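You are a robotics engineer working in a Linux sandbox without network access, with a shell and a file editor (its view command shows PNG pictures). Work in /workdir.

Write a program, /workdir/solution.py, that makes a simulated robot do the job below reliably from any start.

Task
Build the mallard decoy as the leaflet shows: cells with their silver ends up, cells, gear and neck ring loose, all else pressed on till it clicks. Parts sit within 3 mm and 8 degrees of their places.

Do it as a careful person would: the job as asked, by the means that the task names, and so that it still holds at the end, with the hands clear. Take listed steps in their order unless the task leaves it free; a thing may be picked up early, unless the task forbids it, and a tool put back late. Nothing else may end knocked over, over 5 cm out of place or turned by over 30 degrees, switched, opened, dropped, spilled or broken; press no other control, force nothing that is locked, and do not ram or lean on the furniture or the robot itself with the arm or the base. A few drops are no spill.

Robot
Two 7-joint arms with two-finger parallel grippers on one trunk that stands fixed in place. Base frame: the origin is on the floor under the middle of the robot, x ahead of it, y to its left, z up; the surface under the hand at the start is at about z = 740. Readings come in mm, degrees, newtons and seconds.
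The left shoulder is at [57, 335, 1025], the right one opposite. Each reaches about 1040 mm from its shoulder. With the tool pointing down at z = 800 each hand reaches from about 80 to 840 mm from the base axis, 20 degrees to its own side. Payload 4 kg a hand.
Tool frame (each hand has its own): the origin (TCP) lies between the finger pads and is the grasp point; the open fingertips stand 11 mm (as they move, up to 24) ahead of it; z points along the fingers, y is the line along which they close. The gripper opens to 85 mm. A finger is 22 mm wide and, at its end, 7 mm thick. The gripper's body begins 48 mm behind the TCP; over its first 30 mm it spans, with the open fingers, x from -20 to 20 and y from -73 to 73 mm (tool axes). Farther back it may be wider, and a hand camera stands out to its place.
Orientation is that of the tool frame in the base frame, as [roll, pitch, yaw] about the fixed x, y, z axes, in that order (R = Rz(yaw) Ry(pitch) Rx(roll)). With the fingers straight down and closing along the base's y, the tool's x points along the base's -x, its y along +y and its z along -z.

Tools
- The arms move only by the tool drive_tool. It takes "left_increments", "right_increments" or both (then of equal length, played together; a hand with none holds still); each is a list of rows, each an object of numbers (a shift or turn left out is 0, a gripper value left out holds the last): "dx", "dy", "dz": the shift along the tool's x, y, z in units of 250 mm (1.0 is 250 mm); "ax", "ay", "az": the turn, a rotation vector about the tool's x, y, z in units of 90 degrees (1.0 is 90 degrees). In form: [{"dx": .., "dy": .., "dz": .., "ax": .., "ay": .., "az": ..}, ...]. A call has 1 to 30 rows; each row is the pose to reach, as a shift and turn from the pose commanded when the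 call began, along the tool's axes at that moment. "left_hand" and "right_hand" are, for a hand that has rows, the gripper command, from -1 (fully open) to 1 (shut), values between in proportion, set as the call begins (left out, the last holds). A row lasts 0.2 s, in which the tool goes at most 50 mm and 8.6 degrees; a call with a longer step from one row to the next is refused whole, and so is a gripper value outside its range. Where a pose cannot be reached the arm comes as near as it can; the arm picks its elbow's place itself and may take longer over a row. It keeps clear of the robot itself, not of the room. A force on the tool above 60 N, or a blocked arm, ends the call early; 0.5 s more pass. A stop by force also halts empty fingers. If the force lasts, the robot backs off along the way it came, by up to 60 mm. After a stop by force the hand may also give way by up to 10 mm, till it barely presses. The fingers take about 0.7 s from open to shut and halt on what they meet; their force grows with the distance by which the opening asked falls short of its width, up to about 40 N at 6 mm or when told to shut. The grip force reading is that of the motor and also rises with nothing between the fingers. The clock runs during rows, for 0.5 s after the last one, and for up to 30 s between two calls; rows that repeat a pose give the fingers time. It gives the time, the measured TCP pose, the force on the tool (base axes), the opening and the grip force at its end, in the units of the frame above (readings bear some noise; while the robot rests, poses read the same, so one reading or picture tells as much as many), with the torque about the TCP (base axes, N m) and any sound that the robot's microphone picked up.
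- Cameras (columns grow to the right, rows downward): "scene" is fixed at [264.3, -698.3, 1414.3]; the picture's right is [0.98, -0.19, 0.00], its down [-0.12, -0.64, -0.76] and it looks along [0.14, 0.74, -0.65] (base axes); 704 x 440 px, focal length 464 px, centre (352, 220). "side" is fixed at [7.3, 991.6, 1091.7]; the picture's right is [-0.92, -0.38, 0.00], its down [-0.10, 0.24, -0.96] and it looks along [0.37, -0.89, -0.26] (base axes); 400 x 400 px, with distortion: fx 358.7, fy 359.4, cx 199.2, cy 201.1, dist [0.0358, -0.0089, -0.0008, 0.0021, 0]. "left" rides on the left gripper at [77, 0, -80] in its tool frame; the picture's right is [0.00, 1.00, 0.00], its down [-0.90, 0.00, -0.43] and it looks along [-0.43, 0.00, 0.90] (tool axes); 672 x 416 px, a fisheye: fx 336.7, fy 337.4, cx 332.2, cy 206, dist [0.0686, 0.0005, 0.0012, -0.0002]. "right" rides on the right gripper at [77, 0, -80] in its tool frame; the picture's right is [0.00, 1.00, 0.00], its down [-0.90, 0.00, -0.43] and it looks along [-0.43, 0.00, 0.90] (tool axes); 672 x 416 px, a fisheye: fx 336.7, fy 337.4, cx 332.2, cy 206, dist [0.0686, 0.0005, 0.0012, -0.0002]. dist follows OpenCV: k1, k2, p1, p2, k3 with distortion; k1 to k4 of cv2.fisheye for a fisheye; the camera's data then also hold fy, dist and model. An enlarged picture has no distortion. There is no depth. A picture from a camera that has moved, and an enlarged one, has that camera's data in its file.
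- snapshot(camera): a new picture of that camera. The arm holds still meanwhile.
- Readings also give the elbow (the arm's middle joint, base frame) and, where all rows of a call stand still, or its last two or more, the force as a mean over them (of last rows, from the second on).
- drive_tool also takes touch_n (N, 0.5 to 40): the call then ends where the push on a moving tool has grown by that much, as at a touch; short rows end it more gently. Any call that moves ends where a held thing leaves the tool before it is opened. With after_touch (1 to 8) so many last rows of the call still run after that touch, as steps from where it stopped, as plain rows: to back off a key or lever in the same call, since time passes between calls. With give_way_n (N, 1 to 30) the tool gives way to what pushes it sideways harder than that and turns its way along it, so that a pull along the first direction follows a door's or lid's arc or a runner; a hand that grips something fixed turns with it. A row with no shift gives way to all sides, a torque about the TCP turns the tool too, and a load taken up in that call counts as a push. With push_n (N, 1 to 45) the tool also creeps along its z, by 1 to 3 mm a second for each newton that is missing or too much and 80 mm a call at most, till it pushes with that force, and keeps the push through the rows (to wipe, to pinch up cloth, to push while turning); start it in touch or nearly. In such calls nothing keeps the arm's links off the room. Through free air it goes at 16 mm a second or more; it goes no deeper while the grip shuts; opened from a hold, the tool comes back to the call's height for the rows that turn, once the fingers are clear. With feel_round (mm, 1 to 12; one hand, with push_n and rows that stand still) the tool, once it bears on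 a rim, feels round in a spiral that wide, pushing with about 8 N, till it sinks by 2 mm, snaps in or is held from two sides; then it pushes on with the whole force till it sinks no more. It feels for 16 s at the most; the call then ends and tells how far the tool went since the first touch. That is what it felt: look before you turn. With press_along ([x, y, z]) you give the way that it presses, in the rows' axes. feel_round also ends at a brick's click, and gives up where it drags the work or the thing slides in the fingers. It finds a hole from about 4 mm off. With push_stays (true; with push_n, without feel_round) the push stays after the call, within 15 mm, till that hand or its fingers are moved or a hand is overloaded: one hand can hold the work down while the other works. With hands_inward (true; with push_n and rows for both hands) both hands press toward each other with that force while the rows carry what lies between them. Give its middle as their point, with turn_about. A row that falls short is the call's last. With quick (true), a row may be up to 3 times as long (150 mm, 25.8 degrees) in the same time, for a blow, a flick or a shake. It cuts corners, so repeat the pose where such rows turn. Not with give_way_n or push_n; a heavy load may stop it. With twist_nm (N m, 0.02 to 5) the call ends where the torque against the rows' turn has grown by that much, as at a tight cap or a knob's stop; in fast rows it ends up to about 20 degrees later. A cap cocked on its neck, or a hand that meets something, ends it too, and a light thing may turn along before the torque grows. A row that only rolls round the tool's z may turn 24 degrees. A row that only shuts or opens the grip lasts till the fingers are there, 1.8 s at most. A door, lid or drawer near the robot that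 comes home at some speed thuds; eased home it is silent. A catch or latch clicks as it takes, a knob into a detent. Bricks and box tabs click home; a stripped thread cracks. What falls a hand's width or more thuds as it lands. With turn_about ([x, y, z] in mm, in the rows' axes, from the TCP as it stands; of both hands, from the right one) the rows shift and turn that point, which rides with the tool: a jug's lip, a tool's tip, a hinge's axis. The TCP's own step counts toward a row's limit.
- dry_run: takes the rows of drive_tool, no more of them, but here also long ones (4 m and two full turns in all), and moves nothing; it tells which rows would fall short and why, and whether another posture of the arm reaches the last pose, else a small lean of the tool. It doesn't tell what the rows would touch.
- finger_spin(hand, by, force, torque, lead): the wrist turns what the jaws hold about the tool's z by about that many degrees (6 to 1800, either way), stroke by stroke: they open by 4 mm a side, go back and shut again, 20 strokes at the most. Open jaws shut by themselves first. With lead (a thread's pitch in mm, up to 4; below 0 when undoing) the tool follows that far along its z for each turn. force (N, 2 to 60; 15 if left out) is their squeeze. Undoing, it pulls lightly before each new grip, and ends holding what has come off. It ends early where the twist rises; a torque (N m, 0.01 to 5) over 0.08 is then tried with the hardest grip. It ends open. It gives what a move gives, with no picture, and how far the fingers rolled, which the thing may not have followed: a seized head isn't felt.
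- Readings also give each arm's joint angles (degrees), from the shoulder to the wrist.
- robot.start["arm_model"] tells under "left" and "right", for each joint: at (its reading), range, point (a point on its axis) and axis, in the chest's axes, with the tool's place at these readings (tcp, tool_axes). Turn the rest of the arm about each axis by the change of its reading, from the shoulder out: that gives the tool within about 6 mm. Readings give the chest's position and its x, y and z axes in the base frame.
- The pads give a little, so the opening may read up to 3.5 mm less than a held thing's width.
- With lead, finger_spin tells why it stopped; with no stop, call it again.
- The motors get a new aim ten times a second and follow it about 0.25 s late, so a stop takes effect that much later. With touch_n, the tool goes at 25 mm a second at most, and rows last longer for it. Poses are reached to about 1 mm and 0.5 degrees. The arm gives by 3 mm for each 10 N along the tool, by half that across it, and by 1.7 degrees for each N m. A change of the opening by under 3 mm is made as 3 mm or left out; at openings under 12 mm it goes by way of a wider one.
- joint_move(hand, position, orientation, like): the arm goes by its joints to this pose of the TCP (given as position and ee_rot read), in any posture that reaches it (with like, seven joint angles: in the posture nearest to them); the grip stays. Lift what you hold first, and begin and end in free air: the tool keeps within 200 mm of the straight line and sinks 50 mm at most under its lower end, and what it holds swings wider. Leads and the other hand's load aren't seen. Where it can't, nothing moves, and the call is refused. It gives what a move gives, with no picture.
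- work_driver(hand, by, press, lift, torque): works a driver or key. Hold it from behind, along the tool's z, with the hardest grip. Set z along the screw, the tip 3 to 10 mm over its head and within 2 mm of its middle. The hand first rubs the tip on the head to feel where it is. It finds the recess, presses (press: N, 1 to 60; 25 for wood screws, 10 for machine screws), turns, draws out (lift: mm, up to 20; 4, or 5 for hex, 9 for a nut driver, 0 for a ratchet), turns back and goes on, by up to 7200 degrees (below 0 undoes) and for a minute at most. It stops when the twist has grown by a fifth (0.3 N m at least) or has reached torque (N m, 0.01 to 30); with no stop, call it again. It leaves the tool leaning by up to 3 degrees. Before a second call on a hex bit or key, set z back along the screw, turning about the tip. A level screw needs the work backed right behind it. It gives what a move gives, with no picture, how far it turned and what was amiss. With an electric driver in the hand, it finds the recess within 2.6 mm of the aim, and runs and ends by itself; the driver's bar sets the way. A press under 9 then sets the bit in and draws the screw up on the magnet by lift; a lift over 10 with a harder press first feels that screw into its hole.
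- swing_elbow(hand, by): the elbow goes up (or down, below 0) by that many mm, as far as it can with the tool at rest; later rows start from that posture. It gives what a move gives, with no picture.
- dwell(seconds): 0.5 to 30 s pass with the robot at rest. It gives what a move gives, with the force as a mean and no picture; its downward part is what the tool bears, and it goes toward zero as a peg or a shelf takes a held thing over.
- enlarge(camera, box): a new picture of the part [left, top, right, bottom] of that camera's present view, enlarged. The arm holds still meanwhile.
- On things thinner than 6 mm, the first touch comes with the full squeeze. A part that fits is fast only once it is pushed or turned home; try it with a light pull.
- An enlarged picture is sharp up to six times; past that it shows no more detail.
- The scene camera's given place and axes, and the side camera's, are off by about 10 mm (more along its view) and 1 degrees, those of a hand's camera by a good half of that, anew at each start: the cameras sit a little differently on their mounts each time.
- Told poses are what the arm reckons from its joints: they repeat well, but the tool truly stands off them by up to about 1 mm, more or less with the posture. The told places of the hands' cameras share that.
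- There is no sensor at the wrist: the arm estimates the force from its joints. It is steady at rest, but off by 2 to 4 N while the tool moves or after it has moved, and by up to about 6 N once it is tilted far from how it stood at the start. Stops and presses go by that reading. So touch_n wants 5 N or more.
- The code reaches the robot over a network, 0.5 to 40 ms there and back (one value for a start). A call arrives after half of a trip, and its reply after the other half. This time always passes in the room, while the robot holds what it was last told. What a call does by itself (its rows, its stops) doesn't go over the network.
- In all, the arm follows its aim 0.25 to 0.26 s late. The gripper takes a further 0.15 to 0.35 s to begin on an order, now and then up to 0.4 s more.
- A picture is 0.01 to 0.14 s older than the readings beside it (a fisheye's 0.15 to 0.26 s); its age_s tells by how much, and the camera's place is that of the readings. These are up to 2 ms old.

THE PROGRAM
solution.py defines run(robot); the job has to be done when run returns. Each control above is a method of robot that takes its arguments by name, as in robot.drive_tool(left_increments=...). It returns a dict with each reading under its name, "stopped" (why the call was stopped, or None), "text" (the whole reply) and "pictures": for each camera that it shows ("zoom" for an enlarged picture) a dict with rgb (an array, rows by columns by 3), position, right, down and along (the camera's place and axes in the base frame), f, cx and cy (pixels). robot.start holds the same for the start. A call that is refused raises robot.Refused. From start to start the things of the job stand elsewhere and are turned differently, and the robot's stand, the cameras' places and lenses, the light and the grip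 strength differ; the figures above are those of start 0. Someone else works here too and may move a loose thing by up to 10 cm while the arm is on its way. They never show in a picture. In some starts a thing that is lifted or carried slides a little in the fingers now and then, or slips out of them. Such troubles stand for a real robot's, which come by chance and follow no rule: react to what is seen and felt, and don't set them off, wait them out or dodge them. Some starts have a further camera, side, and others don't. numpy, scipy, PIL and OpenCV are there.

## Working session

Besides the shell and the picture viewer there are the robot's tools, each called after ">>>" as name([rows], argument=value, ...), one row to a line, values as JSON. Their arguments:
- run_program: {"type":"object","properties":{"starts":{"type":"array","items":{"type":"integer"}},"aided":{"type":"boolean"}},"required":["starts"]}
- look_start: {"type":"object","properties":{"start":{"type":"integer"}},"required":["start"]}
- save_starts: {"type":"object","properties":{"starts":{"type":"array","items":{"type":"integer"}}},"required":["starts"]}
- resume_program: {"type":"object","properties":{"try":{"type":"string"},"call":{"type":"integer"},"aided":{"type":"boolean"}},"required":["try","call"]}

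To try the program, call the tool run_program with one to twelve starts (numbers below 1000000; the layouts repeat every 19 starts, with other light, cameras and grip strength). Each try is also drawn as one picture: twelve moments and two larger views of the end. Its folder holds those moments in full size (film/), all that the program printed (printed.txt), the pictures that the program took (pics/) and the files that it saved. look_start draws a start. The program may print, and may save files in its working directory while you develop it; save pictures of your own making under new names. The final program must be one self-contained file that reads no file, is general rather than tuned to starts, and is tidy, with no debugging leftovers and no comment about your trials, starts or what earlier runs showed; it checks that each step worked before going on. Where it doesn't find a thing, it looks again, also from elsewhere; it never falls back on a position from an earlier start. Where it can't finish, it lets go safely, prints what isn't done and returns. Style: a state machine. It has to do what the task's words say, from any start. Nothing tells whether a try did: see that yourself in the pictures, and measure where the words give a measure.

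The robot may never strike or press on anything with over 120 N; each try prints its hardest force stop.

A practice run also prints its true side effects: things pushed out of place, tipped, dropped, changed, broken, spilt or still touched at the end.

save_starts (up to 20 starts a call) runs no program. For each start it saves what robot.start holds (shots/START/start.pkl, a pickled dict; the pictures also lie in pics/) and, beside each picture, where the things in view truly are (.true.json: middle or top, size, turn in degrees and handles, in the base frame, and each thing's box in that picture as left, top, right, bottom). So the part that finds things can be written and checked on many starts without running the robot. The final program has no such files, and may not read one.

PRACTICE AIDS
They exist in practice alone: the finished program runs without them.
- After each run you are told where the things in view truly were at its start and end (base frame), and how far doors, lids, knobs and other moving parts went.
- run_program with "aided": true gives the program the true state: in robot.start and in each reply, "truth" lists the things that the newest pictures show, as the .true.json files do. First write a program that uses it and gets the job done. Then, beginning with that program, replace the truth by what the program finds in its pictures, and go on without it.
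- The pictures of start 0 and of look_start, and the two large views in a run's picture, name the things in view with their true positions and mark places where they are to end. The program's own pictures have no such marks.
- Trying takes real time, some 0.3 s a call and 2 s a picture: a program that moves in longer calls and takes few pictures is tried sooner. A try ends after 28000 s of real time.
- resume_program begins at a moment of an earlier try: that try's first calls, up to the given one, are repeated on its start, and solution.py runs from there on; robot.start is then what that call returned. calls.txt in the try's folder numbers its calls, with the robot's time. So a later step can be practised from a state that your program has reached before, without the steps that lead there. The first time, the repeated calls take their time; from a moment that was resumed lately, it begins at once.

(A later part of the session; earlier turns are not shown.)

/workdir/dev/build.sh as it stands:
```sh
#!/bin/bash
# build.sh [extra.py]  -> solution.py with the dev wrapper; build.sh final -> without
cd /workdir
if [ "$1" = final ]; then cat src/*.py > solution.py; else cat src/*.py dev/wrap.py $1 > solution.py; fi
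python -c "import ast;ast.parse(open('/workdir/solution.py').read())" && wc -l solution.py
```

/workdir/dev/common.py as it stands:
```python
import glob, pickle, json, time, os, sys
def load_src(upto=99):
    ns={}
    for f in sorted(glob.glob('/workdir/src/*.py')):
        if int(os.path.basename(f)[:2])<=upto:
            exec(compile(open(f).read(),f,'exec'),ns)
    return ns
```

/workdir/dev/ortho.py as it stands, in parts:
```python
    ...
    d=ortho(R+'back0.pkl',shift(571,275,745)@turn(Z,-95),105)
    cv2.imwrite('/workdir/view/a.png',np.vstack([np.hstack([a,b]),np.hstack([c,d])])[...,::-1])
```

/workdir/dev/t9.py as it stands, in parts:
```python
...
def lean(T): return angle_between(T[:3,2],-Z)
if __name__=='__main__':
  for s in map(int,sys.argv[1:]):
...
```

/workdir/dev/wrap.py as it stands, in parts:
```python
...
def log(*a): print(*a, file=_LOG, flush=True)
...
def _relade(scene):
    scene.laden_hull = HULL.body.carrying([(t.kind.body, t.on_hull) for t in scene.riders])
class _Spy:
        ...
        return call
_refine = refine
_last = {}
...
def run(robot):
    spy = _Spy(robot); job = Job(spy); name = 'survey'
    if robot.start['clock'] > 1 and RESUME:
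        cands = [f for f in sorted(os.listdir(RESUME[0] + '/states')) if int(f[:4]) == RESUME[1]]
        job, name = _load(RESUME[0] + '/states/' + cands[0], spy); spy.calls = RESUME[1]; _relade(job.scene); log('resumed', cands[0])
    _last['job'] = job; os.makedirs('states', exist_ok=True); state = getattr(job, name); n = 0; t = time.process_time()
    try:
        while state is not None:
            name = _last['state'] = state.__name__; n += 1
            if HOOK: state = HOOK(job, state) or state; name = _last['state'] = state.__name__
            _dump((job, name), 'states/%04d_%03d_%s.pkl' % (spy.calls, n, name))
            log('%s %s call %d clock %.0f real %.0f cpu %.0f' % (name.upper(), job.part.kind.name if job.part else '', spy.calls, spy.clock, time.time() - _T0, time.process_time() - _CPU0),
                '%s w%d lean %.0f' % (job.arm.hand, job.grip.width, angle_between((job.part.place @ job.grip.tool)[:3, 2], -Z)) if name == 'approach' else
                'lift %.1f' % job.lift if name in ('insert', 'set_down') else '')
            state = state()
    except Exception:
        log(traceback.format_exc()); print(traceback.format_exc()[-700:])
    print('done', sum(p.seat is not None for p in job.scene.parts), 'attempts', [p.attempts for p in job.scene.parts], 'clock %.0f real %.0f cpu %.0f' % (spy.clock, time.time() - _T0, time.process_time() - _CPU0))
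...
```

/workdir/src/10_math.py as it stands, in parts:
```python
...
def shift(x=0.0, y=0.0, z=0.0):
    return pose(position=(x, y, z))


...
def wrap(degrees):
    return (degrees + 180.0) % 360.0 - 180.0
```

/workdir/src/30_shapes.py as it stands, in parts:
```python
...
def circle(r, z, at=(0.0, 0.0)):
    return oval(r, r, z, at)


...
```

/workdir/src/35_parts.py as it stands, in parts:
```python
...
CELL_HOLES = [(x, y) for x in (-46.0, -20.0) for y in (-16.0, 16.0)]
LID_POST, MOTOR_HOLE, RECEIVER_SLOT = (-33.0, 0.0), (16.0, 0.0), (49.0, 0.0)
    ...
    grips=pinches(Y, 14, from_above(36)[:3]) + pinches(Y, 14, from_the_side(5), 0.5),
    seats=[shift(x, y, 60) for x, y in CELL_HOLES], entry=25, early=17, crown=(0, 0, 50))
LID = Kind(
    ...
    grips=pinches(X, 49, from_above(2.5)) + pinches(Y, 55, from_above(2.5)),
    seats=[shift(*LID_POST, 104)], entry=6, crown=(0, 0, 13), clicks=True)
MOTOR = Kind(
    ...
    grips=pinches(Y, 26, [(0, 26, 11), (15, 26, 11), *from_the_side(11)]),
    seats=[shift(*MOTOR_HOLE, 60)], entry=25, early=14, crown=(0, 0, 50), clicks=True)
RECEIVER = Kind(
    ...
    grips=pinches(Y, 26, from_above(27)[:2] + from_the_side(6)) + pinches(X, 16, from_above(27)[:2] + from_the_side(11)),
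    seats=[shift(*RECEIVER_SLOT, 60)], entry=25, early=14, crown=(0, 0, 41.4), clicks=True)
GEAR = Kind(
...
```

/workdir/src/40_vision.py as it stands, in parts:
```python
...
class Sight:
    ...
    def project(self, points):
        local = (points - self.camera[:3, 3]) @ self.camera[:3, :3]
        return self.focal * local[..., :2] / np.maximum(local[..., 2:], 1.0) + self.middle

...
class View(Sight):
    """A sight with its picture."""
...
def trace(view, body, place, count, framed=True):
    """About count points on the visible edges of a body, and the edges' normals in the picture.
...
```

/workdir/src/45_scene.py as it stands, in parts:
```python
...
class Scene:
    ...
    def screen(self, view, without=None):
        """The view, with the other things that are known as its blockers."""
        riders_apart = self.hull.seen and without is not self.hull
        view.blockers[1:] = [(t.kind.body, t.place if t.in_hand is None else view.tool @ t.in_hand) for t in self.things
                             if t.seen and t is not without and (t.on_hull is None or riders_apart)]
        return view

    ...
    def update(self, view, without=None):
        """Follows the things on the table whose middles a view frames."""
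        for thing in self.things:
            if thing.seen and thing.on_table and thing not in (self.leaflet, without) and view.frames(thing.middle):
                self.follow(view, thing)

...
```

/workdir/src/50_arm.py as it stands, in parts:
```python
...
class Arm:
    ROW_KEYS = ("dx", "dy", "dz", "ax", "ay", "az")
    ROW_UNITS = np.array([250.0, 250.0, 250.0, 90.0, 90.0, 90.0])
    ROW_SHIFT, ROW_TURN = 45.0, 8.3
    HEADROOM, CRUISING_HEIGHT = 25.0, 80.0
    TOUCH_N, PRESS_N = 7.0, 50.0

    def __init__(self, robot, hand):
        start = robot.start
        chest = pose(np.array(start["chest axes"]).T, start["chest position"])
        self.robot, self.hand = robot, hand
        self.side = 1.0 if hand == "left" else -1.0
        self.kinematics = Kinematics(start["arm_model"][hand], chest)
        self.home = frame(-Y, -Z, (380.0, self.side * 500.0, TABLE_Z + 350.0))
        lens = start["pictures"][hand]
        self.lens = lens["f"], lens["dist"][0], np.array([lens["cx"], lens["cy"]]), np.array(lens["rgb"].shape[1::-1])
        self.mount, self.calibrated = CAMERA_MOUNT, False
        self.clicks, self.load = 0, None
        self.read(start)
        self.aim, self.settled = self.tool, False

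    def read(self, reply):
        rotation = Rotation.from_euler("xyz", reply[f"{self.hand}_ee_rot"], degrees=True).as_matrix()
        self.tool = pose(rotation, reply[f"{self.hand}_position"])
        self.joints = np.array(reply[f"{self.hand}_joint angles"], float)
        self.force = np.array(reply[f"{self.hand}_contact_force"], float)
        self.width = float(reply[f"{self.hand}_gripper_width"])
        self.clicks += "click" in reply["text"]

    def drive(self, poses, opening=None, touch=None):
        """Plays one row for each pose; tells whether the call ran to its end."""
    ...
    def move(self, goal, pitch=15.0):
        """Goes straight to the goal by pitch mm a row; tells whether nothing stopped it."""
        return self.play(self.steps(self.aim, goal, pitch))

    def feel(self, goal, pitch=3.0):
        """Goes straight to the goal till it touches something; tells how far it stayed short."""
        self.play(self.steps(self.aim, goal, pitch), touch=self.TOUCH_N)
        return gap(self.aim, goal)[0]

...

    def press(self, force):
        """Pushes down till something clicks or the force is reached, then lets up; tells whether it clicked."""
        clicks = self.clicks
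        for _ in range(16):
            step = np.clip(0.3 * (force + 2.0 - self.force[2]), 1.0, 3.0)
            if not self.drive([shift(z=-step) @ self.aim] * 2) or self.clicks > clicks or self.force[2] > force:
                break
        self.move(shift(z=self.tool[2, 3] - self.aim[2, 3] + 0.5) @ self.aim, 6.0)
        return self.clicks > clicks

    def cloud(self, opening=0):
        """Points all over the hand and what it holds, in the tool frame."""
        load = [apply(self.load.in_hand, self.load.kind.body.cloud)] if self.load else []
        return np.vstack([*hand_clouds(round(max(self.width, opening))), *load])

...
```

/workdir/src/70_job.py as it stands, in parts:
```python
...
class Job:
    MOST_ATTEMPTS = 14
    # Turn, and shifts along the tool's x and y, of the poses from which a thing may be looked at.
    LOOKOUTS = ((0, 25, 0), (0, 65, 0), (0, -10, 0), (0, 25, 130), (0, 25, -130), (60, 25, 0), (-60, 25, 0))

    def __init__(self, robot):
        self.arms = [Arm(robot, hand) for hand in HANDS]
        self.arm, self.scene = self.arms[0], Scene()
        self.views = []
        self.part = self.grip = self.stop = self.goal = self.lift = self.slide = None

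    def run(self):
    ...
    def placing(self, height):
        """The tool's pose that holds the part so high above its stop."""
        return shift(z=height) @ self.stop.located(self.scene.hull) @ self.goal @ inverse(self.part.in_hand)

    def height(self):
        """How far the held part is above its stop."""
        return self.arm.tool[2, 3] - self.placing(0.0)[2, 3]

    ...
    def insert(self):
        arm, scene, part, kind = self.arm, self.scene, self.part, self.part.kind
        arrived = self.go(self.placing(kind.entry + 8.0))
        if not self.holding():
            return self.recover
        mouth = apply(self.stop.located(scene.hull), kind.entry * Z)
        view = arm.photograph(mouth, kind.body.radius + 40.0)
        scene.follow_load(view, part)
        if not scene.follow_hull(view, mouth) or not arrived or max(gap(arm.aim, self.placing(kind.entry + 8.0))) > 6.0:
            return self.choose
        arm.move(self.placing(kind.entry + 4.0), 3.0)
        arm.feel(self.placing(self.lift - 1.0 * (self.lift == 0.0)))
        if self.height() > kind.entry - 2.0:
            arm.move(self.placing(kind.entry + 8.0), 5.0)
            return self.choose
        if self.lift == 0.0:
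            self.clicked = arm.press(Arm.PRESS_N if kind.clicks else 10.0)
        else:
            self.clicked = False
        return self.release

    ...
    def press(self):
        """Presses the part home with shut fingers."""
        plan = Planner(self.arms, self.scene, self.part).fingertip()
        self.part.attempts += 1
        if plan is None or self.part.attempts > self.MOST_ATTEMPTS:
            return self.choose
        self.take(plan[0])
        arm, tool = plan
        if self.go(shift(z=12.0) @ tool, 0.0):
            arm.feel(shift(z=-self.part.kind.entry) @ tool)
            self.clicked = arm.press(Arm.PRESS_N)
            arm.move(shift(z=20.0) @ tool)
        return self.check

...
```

```bash
cd /workdir && cat > dev/lg.sh <<'E'
#!/bin/bash
# lg.sh run from-pattern [n] : log without the idle follows
sed -n "/$2/,\$p" runs/$1/log.txt | grep -v "False \[0. 0. 0. 0. 0. 0.\] 0.00" | cut -c1-${W:-200} | head -${3:-60}
E
chmod +x dev/lg.sh; grep -A3 "felt: height [0-9]\.\|felt: height 1[0-9]\." runs/011_start5/log.txt | grep "felt" | head -4;  grep "follow_rider cell T" runs/011_start5/log.txt; dev/lg.sh 011_start5 "^INSERT cell lid" 75
```

```text
     felt: height 2.6 off [-0.37 -0.39]
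     felt: height 2.0 off [ 0.26 -0.29]
     felt: height 2.2 off [ 0.23 -0.36]
     felt: height 8.4 off [0.23 0.04]
     follow_rider cell True [ 0.08  0.11  0.14 -0.09 -0.34  0.01] 0.84/0.82/127 0.84/0.81/128
     follow_rider cell True [ 0.43  0.06  0.03 -0.4  -1.33 -0.05] 0.82/0.80/127 0.83/0.80/128
     follow_rider cell True [ 0.19 -0.06  0.91  0.21 -0.81 -0.29] 0.80/0.82/129 0.80/0.81/129
     follow_rider cell True [ 0.2   0.26  2.3   0.28 -0.16 -0.13] 0.83/0.75/132 0.83/0.76/132
INSERT cell lid call 158 clock 247 real 290 cpu 42 lift 0.0
   159 d l n2  [615.   53.1 903.8] F [-1.5 -1.6 -0.3] w 48.8  
   160 d l n4 T [615.8  52.7 884.6] F [-1.7 -0.5 -0.3] w 48.8  
     felt: height 14.5 off [ 0.38 -0.58]
   162 look r75 [615.69  53.23 849.96]
     follow_load cell lid True [-0.23  0.09  0.58 -0.68 -1.37 -0.06] 0.87/0.76/146 0.88/0.76/148 0.88/0.76/143
     follow_hull hull True [ 0.04 -0.19 -0.21  0.   -0.02 -0.05] 0.88/0.46/1263
   163 d l n2  [616.   53.4 881.3] F [-2.4 -1.1 -0.8] w 48.8  
   164 d l n4 T [615.5  53.4 870.1] F [-1.9 -1.2 -0.2] w 48.8  
     felt: height -0.4 off [-0.03 -0.11]
   165 d l n2  [615.5  53.1 869.7] F [-2.9 -0.5  3.6] w 48.8  
   166 d l n2  [615.5  53.1 869.6] F [-3.9 -0.1  6.7] w 48.8  
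   167 d l n2  [615.5  53.1 869.4] F [-5.3  0.8 11.2] w 48.8  
   168 d l n2  [615.5  53.1 869.3] F [-7.1  2.  15.6] w 48.8  
   169 d l n2  [615.3  53.  868.4] F [-7.7  1.9 18.6] w 48.8  ['heard: snap']
   170 d l n2  [615.3  53.  868.4] F [-10.    3.5  23.6] w 48.8  
   171 d l n2  [615.3  53.  868.3] F [-11.6   5.1  28.3] w 48.8  
   172 d l n2  [615.3  53.  868.3] F [-13.    6.5  33.1] w 48.8  
   173 d l n2  [615.3  53.  868.3] F [-13.9   6.6  36.1] w 48.8  
   174 d l n2  [615.3  53.1 868. ] F [-16.    7.9  40.1] w 48.8  
   175 d l n2  [615.9  53.7 856.4] F [-8.9  5.9 26.9] w 48.8  
   176 d l n2  [615.9  53.7 856.4] F [-10.6   6.8  31.3] w 48.8  
   177 d l n2  [615.9  53.7 856.3] F [-13.    8.4  36.2] w 48.8  
   178 d l n2  [615.8  53.7 855.7] F [-14.4   8.8  39.4] w 48.8  
   179 d l n2  [616.1  53.9 852.6] F [-14.    7.8  39.5] w 48.8  
   180 d l n2  [616.3  53.9 849.9] F [-14.7   7.9  39.4] w 48.8  
   181 d l n5  [616.3  54.  849.8] F [-2.4  2.4  0.5] w 48.8  
     pressed False height -20.7
RELEASE cell lid call 181 clock 270 real 325 cpu 43 
   182 d l n1  [616.   52.8 850.4] F [-1.3 -1.1 -0.3] w 58.3  
   183 d l n5  [616.1  53.1 885. ] F [-0.7 -1.3 -1.1] w 58.3  
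CHECK cell lid call 183 clock 273 real 328 cpu 43 
   184 d l n3  [632.7  71.5 980.3] F [-0.2 -0.4  0. ] w 58.3  
   186 look r115 [615.68  53.02 850.26]
     follow hull True [0.14 0.07 0.18 0.   0.02 0.04] 0.87/0.90/2092
     follow receiver True [ 0.18  0.16 -0.3  -0.   -0.    0.05] 0.81/0.96/128 0.77/0.96/134
     follow_rider cell lid True [ 0.1   0.02 -2.28 -0.5   0.05 -0.05] 0.95/1.00/203 0.95/1.00/204 0.95/1.00/204 0.95/1.00/204
PRESS cell lid call 186 clock 275 real 331 cpu 43 
   187 d l n4  [615.7  51.9 898.8] F [-0.9  0.2  0.3] w 0.0  
   188 d l n2 T [615.5  51.8 889.9] F [-1.4  0.6  0.4] w 0.0  
   189 d l n6 T [615.9  52.5 880.3] F [-1.9  0.6  0. ] w 0.0 stopped in row 6 (left hand): the force on the tool changed by as much as was asked; the c 
   190 d l n2  [615.8  52.1 880.2] F [-3.   1.2  3.7] w 0.0  
   191 d l n2  [615.8  52.1 880.2] F [-4.4  2.1  7.9] w 0.0  
   192 d l n2  [615.8  52.1 880.2] F [-5.7  2.9 12. ] w 0.0  
   193 d l n2  [615.8  52.1 880.2] F [-7.   3.7 16.5] w 0.0  
   194 d l n2  [615.8  52.1 880.1] F [-8.3  4.7 20.7] w 0.0  
   195 d l n2  [615.8  52.1 880.1] F [-9.7  5.5 25.1] w 0.0  
   196 d l n2  [615.7  52.1 880.1] F [-10.8   6.4  29.3] w 0.0  
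   197 d l n2  [615.7  52.1 880.1] F [-12.2   7.2  33.5] w 0.0  
   198 d l n2  [615.7  52.1 880.1] F [-13.7   8.2  37.8] w 0.0  
   199 d l n2  [615.7  52.1 880.1] F [-14.8   9.   42.1] w 0.0  
   200 d l n2  [615.7  52.1 880. ] F [-16.    9.8  46.2] w 0.0  
   201 d l n2  [615.7  52.1 880. ] F [-17.   10.5  49.2] w 0.0  
   202 d l n2  [615.8  52.1 880. ] F [-17.3  10.8  50.5] w 0.0  
   203 d l n6  [615.9  52.  880.3] F [-1.8  0.2 -0.3] w 0.0  
     pressed False 
   204 d l n2  [615.3  51.8 898.6] F [-0.7 -1.  -0.6] w 0.0  
CHECK cell lid call 204 clock 295 real 356 cpu 43 
   205 d l n2  [640.3  59.6 977.4] F [-0.7 -1.4 -1.9] w 0.0  
   207 look r115 [615.74  53.12 848.15]
     follow hull True [-0.15  0.18 -0.2  -0.   -0.    0.01] 0.85/0.78/1894
     follow receiver True [-0.43 -0.18  0.15  0.    0.    0.58] 0.92/0.67/94 0.87/0.68/100
     follow_rider cell lid True [ 0.13 -0.   -2.41 -0.27 -0.29 -0.09] 0.97/1.00/204 0.97/1.00/205 0.97/1.00/205 0.97/1.00/204
PRESS cell lid call 207 clock 297 real 359 cpu 44 
   208 d l n2  [615.8  51.8 903.5] F [-2.5  0.  -0.1] w 0.0  
   209 d l n3 T [615.9  52.4 890.7] F [-2.1 -0.8  1.9] w 0.0  
   210 d l n6 T [615.8  51.9 880.4] F [-1.1 -0.7  1.1] w 0.0 stopped in row 6 (left hand): the force on the tool changed by as much as was asked; the c 
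   211 d l n2  [615.9  51.9 880.3] F [-2.3  0.   4.7] w 0.0  
   212 d l n2  [615.9  51.9 880.3] F [-3.5  0.7  9. ] w 0.0  
   213 d l n2  [615.9  51.9 880.3] F [-4.7  1.5 13.3] w 0.0  
   214 d l n2  [615.8  51.9 880.3] F [-6.2  2.5 17.5] w 0.0  
   215 d l n2  [615.8  51.9 880.3] F [-7.3  3.4 21.8] w 0.0  
   216 d l n2  [615.8  51.9 880.2] F [-8.6  4.2 25.9] w 0.0  
   217 d l n2  [615.8  51.9 880.2] F [-9.7  5.  30.1] w 0.0  
   218 d l n2  [615.8  51.9 880.2] F [-11.    5.8  34.3] w 0.0  
```

```bash
cd /workdir && python - <<'E'
p='/workdir/src/50_arm.py'; s=open(p).read()
a=s.index('    def press(self, force):'); b=s.index('    def cloud(self')
s=s[:a]+'''    def press(self, force):
        """Pushes straight down till something snaps in, the force is reached or the hand sinks away; then lets up."""
        snaps, start, idle = self.snaps, self.aim, self.force
        for _ in range(14):
            push = self.force - idle
            step = np.r_[0.25 * push[:2], -np.clip(self.GIVE * (force + 1.0 - push[2]), 1.0, 4.0)]
            if not self.drive([shift(*step) @ self.aim] * 2) or self.snaps > snaps or self.force[2] > min(idle[2] + force, 54.0):
                break
        self.move(shift(z=self.tool[2, 3] - start[2, 3] + 0.3) @ start, 8.0)

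'''+s[b:]
s=s.replace("    TOUCH_N, PRESS_N = 7.0, 50.0\n","    TOUCH_N = 7.0\n    GIVE = 0.65  # mm for each newton of push\n")
s=s.replace("self.clicks, self.load = 0, None","self.snaps, self.load = 0, None")
s=s.replace('''        self.clicks += "click" in reply["text"]''','''        self.snaps += any(sound in str(reply.get("heard")) for sound in ("snap", "click"))''')
open(p,'w').write(s)
p='/workdir/src/70_job.py'; s=open(p).read()
s=s.replace('''        arm.move(self.placing(kind.entry + 4.0), 3.0)
''','''        snaps = arm.snaps
        arm.move(self.placing(kind.entry + 4.0), 3.0)
''')
s=s.replace('''        if self.lift == 0.0:
            self.clicked = arm.press(Arm.PRESS_N if kind.clicks else 10.0)
        else:
            self.clicked = False
''','''        if self.lift == 0.0 and arm.snaps == snaps and (kind.clicks or self.height() > 1.5):
            arm.press(self.GRIP_PRESS_N if kind.clicks else 12.0)
        self.clicked = arm.snaps > snaps
''')
s=s.replace('''            arm.feel(shift(z=-self.part.kind.entry) @ tool)
            self.clicked = arm.press(Arm.PRESS_N)
''','''            snaps = arm.snaps
            arm.feel(shift(z=-self.part.kind.entry) @ tool)
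            if arm.snaps == snaps:
                arm.press(self.FULL_PRESS_N)
            self.clicked = arm.snaps > snaps
''')
s=s.replace("    MOST_ATTEMPTS = 14\n","    MOST_ATTEMPTS = 14\n    GRIP_PRESS_N, FULL_PRESS_N = 26.0, 50.0\n")
open(p,'w').write(s)
p='/workdir/src/35_parts.py'; s=open(p).read()
s=s.replace("seats=[shift(x, y, 60) for x, y in CELL_HOLES], entry=25","seats=[shift(x, y, 61) for x, y in CELL_HOLES], entry=24")
s=s.replace("seats=[shift(*LID_POST, 104)], entry=6","seats=[shift(*LID_POST, 103)], entry=7")
s=s.replace("seats=[shift(*MOTOR_HOLE, 60)], entry=25","seats=[shift(*MOTOR_HOLE, 61)], entry=24").replace("seats=[shift(*RECEIVER_SLOT, 60)], entry=25","seats=[shift(*RECEIVER_SLOT, 61)], entry=24")
open(p,'w').write(s)
p='/workdir/dev/wrap.py'; s=open(p).read()
s=s.replace("spy.calls = RESUME[1]; _relade(job.scene);","spy.calls = RESUME[1]; _relade(job.scene); [a.__dict__.setdefault('snaps', 0) for a in job.arms];")
open(p,'w').write(s)
E
cat > dev/x1.py <<'E'
RESUME=('/workdir/runs/011_start5',158)
def HOOK(job, state):
    if state.__name__ == 'press' and getattr(job,'_n',None) is job.part: 
        job.part.seat=job.stop.place; log('HOOK: taken as fitted'); return job.choose
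    if state.__name__ == 'press': job._n=job.part
    if job.part is not None and job.part.attempts > 6 and job.arm.load is None and state.__name__ == 'choose': return job.give_up
E
dev/build.sh dev/x1.py; ls runs/011_start5/states | sed -n 30,42p; sed -n 156,160p runs/011_start5/calls.txt
```

```text
1835 solution.py
0130_030_carry.pkl
0133_031_insert.pkl
0139_032_release.pkl
0141_033_check.pkl
0144_034_choose.pkl
0144_035_approach.pkl
0147_036_grasp.pkl
0154_037_carry.pkl
0158_038_insert.pkl
0181_039_release.pkl
0183_040_check.pkl
0186_041_press.pkl
0204_042_check.pkl
156 246.2 s drive_tool
157 247.2 s dwell
158 247.2 s enlarge
159 248.6 s drive_tool
160 249.9 s drive_tool
```

>>> resume_program(try="011_start5", call=158, aided=true)

```text
start 5: the program crashed; ended at 247 s after 0 calls; force stops 0; side effects: dk lid is still touched; picture: runs/012_start5/film.png
truly, at the start (base frame, mm): decoy hull middle [590.0, 77.0, 802.0], turned 136.0 degrees; orange cell middle [438.0, 293.0, 765.0], turned -115.0 degrees; orange cell middle [480.0, 322.0, 765.0], turned -94.0 degrees; orange cell middle [338.0, 433.0, 765.0], turned 81.0 degrees; orange cell middle [422.0, 408.0, 765.0], turned 139.0 degrees; red drive gear middle [394.0, 127.0, 744.0], turned -107.0 degrees; white neck ring middle [465.0, -243.0, 744.0], turned 165.0 degrees; yellow cell lid middle [586.0, 509.0, 746.0], turned 4.0 degrees; wing motor middle [327.0, 346.0, 753.0], turned 81.0 degrees; blue receiver middle [748.0, 311.0, 748.0], turned -108.0 degrees; decoy back middle [605.0, 340.0, 776.0], turned -90.0 degrees; green drake head middle [620.0, -149.0, 757.0], turned 25.0 degrees; decoy tail middle [505.0, -413.0, 755.0], turned -14.0 degrees; left decoy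 wing middle [667.0, -302.0, 750.0], turned -89.0 degrees; right decoy wing middle [443.0, -158.0, 750.0], turned -82.0 degrees; drilled block middle [385.0, 290.0, 751.0], turned -90.0 degrees
truly, at the end (base frame, mm): decoy hull middle [590.0, 77.0, 802.0], turned 136.0 degrees; orange cell middle [635.0, 55.0, 826.0], turned 95.0 degrees; orange cell middle [614.0, 33.0, 826.0], turned 153.0 degrees; orange cell middle [617.0, 73.0, 826.0], turned 125.0 degrees; orange cell middle [594.0, 51.0, 826.0], turned 118.0 degrees; red drive gear middle [394.0, 127.0, 744.0], turned -107.0 degrees; white neck ring middle [465.0, -243.0, 744.0], turned 165.0 degrees; yellow cell lid middle [633.0, 71.0, 961.0], turned 136.0 degrees; wing motor middle [327.0, 346.0, 753.0], turned 81.0 degrees; blue receiver middle [748.0, 311.0, 748.0], turned -108.0 degrees; decoy back middle [605.0, 340.0, 776.0], turned -90.0 degrees; green drake head middle [620.0, -149.0, 757.0], turned 25.0 degrees; decoy tail middle [505.0, -413.0, 755.0], turned -14.0 degrees; left decoy wing middle [667.0, -302.0, 750.0], turned -89.0 degrees; right decoy wing middle [443.0, -158.0, 750.0], turned -82.0 degrees; leaflet middle [879.0, 20.0, 873.0], turned -90.0 degrees
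Traceback (most recent call last):
  File "solution.py", line 1811, in run
    spy = _Spy(robot); job = Job(spy); name = 'survey'
                             ~~~^^^^^
  File "solution.py", line 1405, in __init__
    self.arms = [Arm(robot, hand) for hand in HANDS]
                 ~~~^^^^^^^^^^^^^
  File "solution.py", line 1079, in __init__
    lens = start["pictures"][hand]
           ~~~~~~~~~~~~~~~~~^^^^^^
KeyError: 'left'
```

```bash
cd /workdir && python - <<'E'
p='/workdir/dev/wrap.py'; s=open(p).read()
s=s.replace("spy = _Spy(robot); job = Job(spy); name = 'survey'\n    if robot.start['clock'] > 1 and RESUME:","spy = _Spy(robot); name = 'survey'\n    if robot.start['clock'] < 1: job = Job(spy)\n    else:")
open(p,'w').write(s)
E
dev/build.sh dev/x1.py
```

```text
1836 solution.py
```

>>> resume_program(try="011_start5", call=158, aided=true)

```text
start 5: the program ran to its end; ended at 321 s after 41 calls; force stops 0; side effects: none; picture: runs/013_start5/film.png
truly, at the start (base frame, mm): decoy hull middle [590.0, 77.0, 802.0], turned 136.0 degrees; orange cell middle [438.0, 293.0, 765.0], turned -115.0 degrees; orange cell middle [480.0, 322.0, 765.0], turned -94.0 degrees; orange cell middle [338.0, 433.0, 765.0], turned 81.0 degrees; orange cell middle [422.0, 408.0, 765.0], turned 139.0 degrees; red drive gear middle [394.0, 127.0, 744.0], turned -107.0 degrees; white neck ring middle [465.0, -243.0, 744.0], turned 165.0 degrees; yellow cell lid middle [586.0, 509.0, 746.0], turned 4.0 degrees; wing motor middle [327.0, 346.0, 753.0], turned 81.0 degrees; blue receiver middle [748.0, 311.0, 748.0], turned -108.0 degrees; decoy back middle [605.0, 340.0, 776.0], turned -90.0 degrees; green drake head middle [620.0, -149.0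, 757.0], turned 25.0 degrees; decoy tail middle [505.0, -413.0, 755.0], turned -14.0 degrees; left decoy wing middle [667.0, -302.0, 750.0], turned -89.0 degrees; right decoy wing middle [443.0, -158.0, 750.0], turned -82.0 degrees; drilled block middle [385.0, 290.0, 751.0], turned -90.0 degrees
truly, at the end (base frame, mm): decoy hull middle [590.0, 77.0, 802.0], turned 136.0 degrees; orange cell middle [635.0, 55.0, 826.0], turned 95.0 degrees; orange cell middle [614.0, 33.0, 826.0], turned 153.0 degrees; orange cell middle [617.0, 73.0, 826.0], turned 125.0 degrees; orange cell middle [594.0, 51.0, 826.0], turned 118.0 degrees; red drive gear middle [394.0, 127.0, 744.0], turned -107.0 degrees; white neck ring middle [465.0, -243.0, 744.0], turned 165.0 degrees; yellow cell lid middle [615.0, 53.0, 849.0], turned 136.0 degrees; wing motor middle [327.0, 346.0, 753.0], turned 81.0 degrees; blue receiver middle [748.0, 311.0, 748.0], turned -108.0 degrees; decoy back middle [605.0, 340.0, 776.0], turned -90.0 degrees; green drake head middle [620.0, -149.0, 757.0], turned 25.0 degrees; decoy tail middle [505.0, -413.0, 755.0], turned -14.0 degrees; left decoy wing middle [667.0, -302.0, 750.0], turned -89.0 degrees; right decoy wing middle [443.0, -158.0, 750.0], turned -82.0 degrees; drilled block middle [385.0, 290.0, 751.0], turned -90.0 degrees
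Not done: motor, receiver, gear, back, neck ring, tail, head, left wing, right wing
done 5 attempts [1, 1, 1, 1, 1, 0, 7, 0, 0, 0, 0, 0, 0, 0] clock 321 real 80 cpu 8
```

```bash
cd /workdir && dev/lg.sh 013_start5 "^INSERT cell lid" 70
```

```text
INSERT cell lid call 158 clock 247 real 1 cpu 0 lift 0.0
   159 d l n2  [615.3  52.8 904.3] F [-1.7 -1.6 -1. ] w 48.8  
   160 d l n4 T [615.6  53.4 884.8] F [-1.6 -0.1 -0.2] w 48.8  
     felt: height 15.7 off [0.18 0.12]
   162 look r75 [615.69  53.23 849.96]
     follow_load cell lid True [-0.18  0.09  0.52 -0.64 -1.29  0.01] 0.88/0.76/147 0.88/0.76/149 0.88/0.76/147
     follow_hull hull True [-0.09 -0.18 -0.08  0.   -0.02 -0.06] 0.89/0.46/1270
   163 d l n2  [615.4  52.9 881.4] F [-2.  -1.3 -0.8] w 48.8  
   164 d l n5 T [615.8  53.8 873.1] F [-2.2 -0.9  0. ] w 48.8 stopped in row 5 (left hand): the force on the tool changed by as much as was asked; the c 
     felt: height 3.6 off [0.38 0.29]
   165 d l n2  [615.5  53.3 869.7] F [-2.4 -1.2  0.6] w 48.8  
   166 d l n2  [615.5  53.1 869.5] F [-4.  -0.2  6. ] w 48.8  
   167 d l n2  [615.4  53.1 869.2] F [-4.5  0.1 11.1] w 48.8  
   168 d l n2  [615.7  53.4 869.3] F [-6.3  1.6 17.2] w 48.8  
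   169 d l n2  [615.   53.4 868.5] F [-4.8  0.4 21.6] w 48.8  ['heard: snap']
   170 d l n2  [615.   53.3 868.5] F [-0.9 -1.9 -2. ] w 48.8  
     pressed None height -1.0
RELEASE cell lid call 170 clock 259 real 20 cpu 1 
   171 d l n1  [615.2  53.2 869.5] F [-1.1 -0.9 -0.3] w 58.1  
   172 d l n3  [615.7  53.3 886.9] F [-1.5 -0.5 -1. ] w 58.1  
CHECK cell lid call 172 clock 262 real 23 cpu 1 
   173 d l n3  [632.1  72.2 979.1] F [-1.4 -0.6 -2.1] w 58.1  
   175 look r115 [615.55  53.02 849.39]
     follow hull True [ 0.01  0.23 -0.04 -0.    0.02  0.02] 0.87/0.89/2092
     follow receiver True [-0.15  0.01 -0.31 -0.   -0.   -0.05] 0.81/1.00/133 0.79/1.00/140
     follow_rider cell lid True [ 0.08 -0.03 -1.46 -0.34  0.25  0.09] 0.96/1.00/204 0.96/1.00/206 0.96/1.00/205 0.96/1.00/204
CHOOSE cell lid call 175 clock 264 real 26 cpu 1 
APPROACH receiver call 175 clock 264 real 26 cpu 2 left w26 lean 0
   176 d l n24  [734.3 267.9 900.5] F [-1.5 -0.9 -0.5] w 35.2  
   177 d l n3  [741.  287.8 895.5] F [-1.2 -0.9 -1.7] w 35.2  
   179 look r105 [748.85 311.77 765.04]
     follow receiver True [  12.     37.72    0.19    0.01   -0.   -179.9 ] 0.87/1.00/139 0.88/1.00/136
CHOOSE receiver call 179 clock 273 real 33 cpu 2 
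APPROACH receiver call 179 clock 273 real 34 cpu 3 left w26 lean 30
   180 d l n24  [729.8 255.5 893. ] F [-0.8 -1.5 -0.8] w 35.2  
   182 look r105 [743.45 297.06 767.59]
     follow receiver True [-11.68 -37.34  -0.64  -0.     0.   179.97] 0.90/1.00/138 0.95/1.00/131
CHOOSE receiver call 182 clock 280 real 40 cpu 3 
APPROACH receiver call 182 clock 280 real 41 cpu 4 left w26 lean 0
   183 d l n24  [741.4 288.1 894.7] F [-1.3  0.1 -0.4] w 35.2  
   185 look r105 [749.15 312.16 764.59]
     follow receiver True [  11.75   37.29    0.56    0.     -0.   -179.96] 0.85/1.00/139 0.87/1.00/136
CHOOSE receiver call 185 clock 288 real 48 cpu 4 
APPROACH receiver call 185 clock 288 real 49 cpu 5 left w26 lean 30
   186 d l n24  [729.8 255.5 892.1] F [-1.2  0.  -0.1] w 35.2  
   188 look r105 [743.53 297.01 767.51]
     follow receiver True [-11.78 -37.15  -0.53  -0.     0.   179.92] 0.90/1.00/138 0.96/1.00/131
CHOOSE receiver call 188 clock 295 real 55 cpu 5 
APPROACH receiver call 188 clock 295 real 56 cpu 6 left w26 lean 0
   189 d l n24  [741.4 288.5 894.4] F [-0.3 -0.4 -1.9] w 35.2  
   191 look r105 [749.13 312.3  764.62]
     follow receiver True [  11.71   37.08    0.75    0.      0.   -179.89] 0.87/1.00/139 0.88/1.00/136
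CHOOSE receiver call 191 clock 302 real 62 cpu 6 
APPROACH receiver call 191 clock 302 real 63 cpu 7 left w26 lean 30
   192 d l n24  [730.6 255.2 893.5] F [-1.5 -0.1 -1.4] w 35.2  
   194 look r105 [743.47 296.94 767.73]
     follow receiver True [-11.6  -37.48  -0.57  -0.01  -0.01 179.97] 0.89/1.00/138 0.94/1.00/131
CHOOSE receiver call 194 clock 310 real 70 cpu 7 
APPROACH receiver call 194 clock 310 real 71 cpu 8 left w26 lean 0
   195 d l n24  [741.4 288.3 895. ] F [-1.7 -1.4 -2.2] w 35.2  
   197 look r105 [749.2  311.92 764.8 ]
     follow receiver True [ 11.68  37.64   0.43  -0.01  -0.01 179.92] 0.80/1.00/139 0.81/1.00/136
GIVE_UP receiver call 197 clock 317 real 77 cpu 8 
FINISH receiver call 197 clock 317 real 77 cpu 8 
   198 d l n12  [ 380.   499.6 1090.9] F [-0.8 -0.9  0. ] w 35.2  
   199 d r n1  [ 379.8 -499.7 1089.5] F [-1.2 -0.3  1.1] w 85.1  
```

```bash
cd /workdir && ls runs/013_start5/pics | head -12; cat > dev/lk.py <<'E'
# helpers to replay looks: L=look(run,call) -> dict with view, scene
import sys; sys.path.insert(0,'/workdir/dev')
from common import *
_ns=load_src(89); os.chdir('/tmp'); exec(compile(open('/workdir/dev/wrap.py').read().split('_refine = refine')[0],'wrap','exec'),_ns); os.chdir('/workdir'); globals().update(_ns)
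np.set_printoptions(precision=2,suppress=True,linewidth=200)
_load=_ns['_load']; _relade=_ns['_relade']
def looks(run): return sorted(int(f[:4]) for f in os.listdir(f'/workdir/runs/{run}/looks'))
def look(run,call):
    d=_load(f'/workdir/runs/{run}/looks/%04d.pkl'%call); _relade(d['scene'])
    pics=sorted(glob.glob(f'/workdir/runs/{run}/pics/*_zoom.png'),key=lambda f:int(os.path.basename(f).split('_')[0])); L=looks(run)
    f=pics[len(pics)-len(L)+L.index(call)] if len(pics)>=len(L) else None
    d['rgb']=cv2.imread(f)[...,::-1].copy(); d['file']=f; d['cx']=d['cx']; d['view']=View(d,d['tool'],d['mount'],d['opening']); return d
def overlay(view,items,n=1500,z=1.0,crop=False,draw=True):
    im=cv2.resize(view.rgb[...,::-1],None,fx=z,fy=z,interpolation=cv2.INTER_CUBIC); allp=[]
    for body,place in items:
        if not len(body.vertices): continue
        pts,nm,*_=trace(view,body,place,n)
        for u,v in (view.project(pts)+.5)*z-.5:
            if draw: cv2.circle(im,(int(round(u)),int(round(v))),0,(255,0,255),-1)
            allp.append((u,v))
    if crop and allp:
        a=np.array(allp); c=(a.min(0)+a.max(0))/2; r=(a.max(0)-a.min(0)).max()/2+20
        im=cv2.getRectSubPix(im,(int(2*r),int(2*r)),tuple(c))
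    return im
def sheet(ims,out='/workdir/view/a.png',cols=3,size=500):
    ims=[cv2.resize(i,(size,size),interpolation=cv2.INTER_AREA if i.shape[0]>size else cv2.INTER_CUBIC) for i in ims]
    while len(ims)%cols: ims.append(np.zeros_like(ims[0]))
    cv2.imwrite(out,np.vstack([np.hstack(ims[i:i+cols]) for i in range(0,len(ims),cols)]))
def whole(d,n=500):
    v,sc=d['view'],d['scene']; im=v.rgb[...,::-1].copy()
    for t in sc.things:
        if t.place is None or t is sc.leaflet: continue
        sc.screen(v,t); pts=trace(v,sc.body(t.kind),t.place if t.in_hand is None else v.tool@t.in_hand,n)[0]
        for u,w in v.project(pts): cv2.circle(im,(int(round(u)),int(round(w))),0,(255,0,255) if t.seen else (0,255,0),-1)
    return im
if __name__=='__main__':
    run=sys.argv[1]; ims=[]
    for c in sys.argv[2:]:
        d=look(run,abs(int(c))); im=whole(d) if int(c)>0 else d['rgb'][...,::-1].copy(); cv2.putText(im,'%s %s'%(c,d['state']),(4,20),0,.7,(255,0,0),2); ims.append(im)
    sheet(ims,cols=min(len(ims),2 if len(ims)<=4 else 3),size=672 if len(ims)<=4 else 480)
E
python dev/lk.py 013_start5 -179 -182
```

```text
186_zoom.json
186_zoom.png
190_zoom.json
190_zoom.png
204_zoom.json
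204_zoom.png
208_zoom.json
208_zoom.png
212_zoom.json
212_zoom.png
215_zoom.json
215_zoom.png
```

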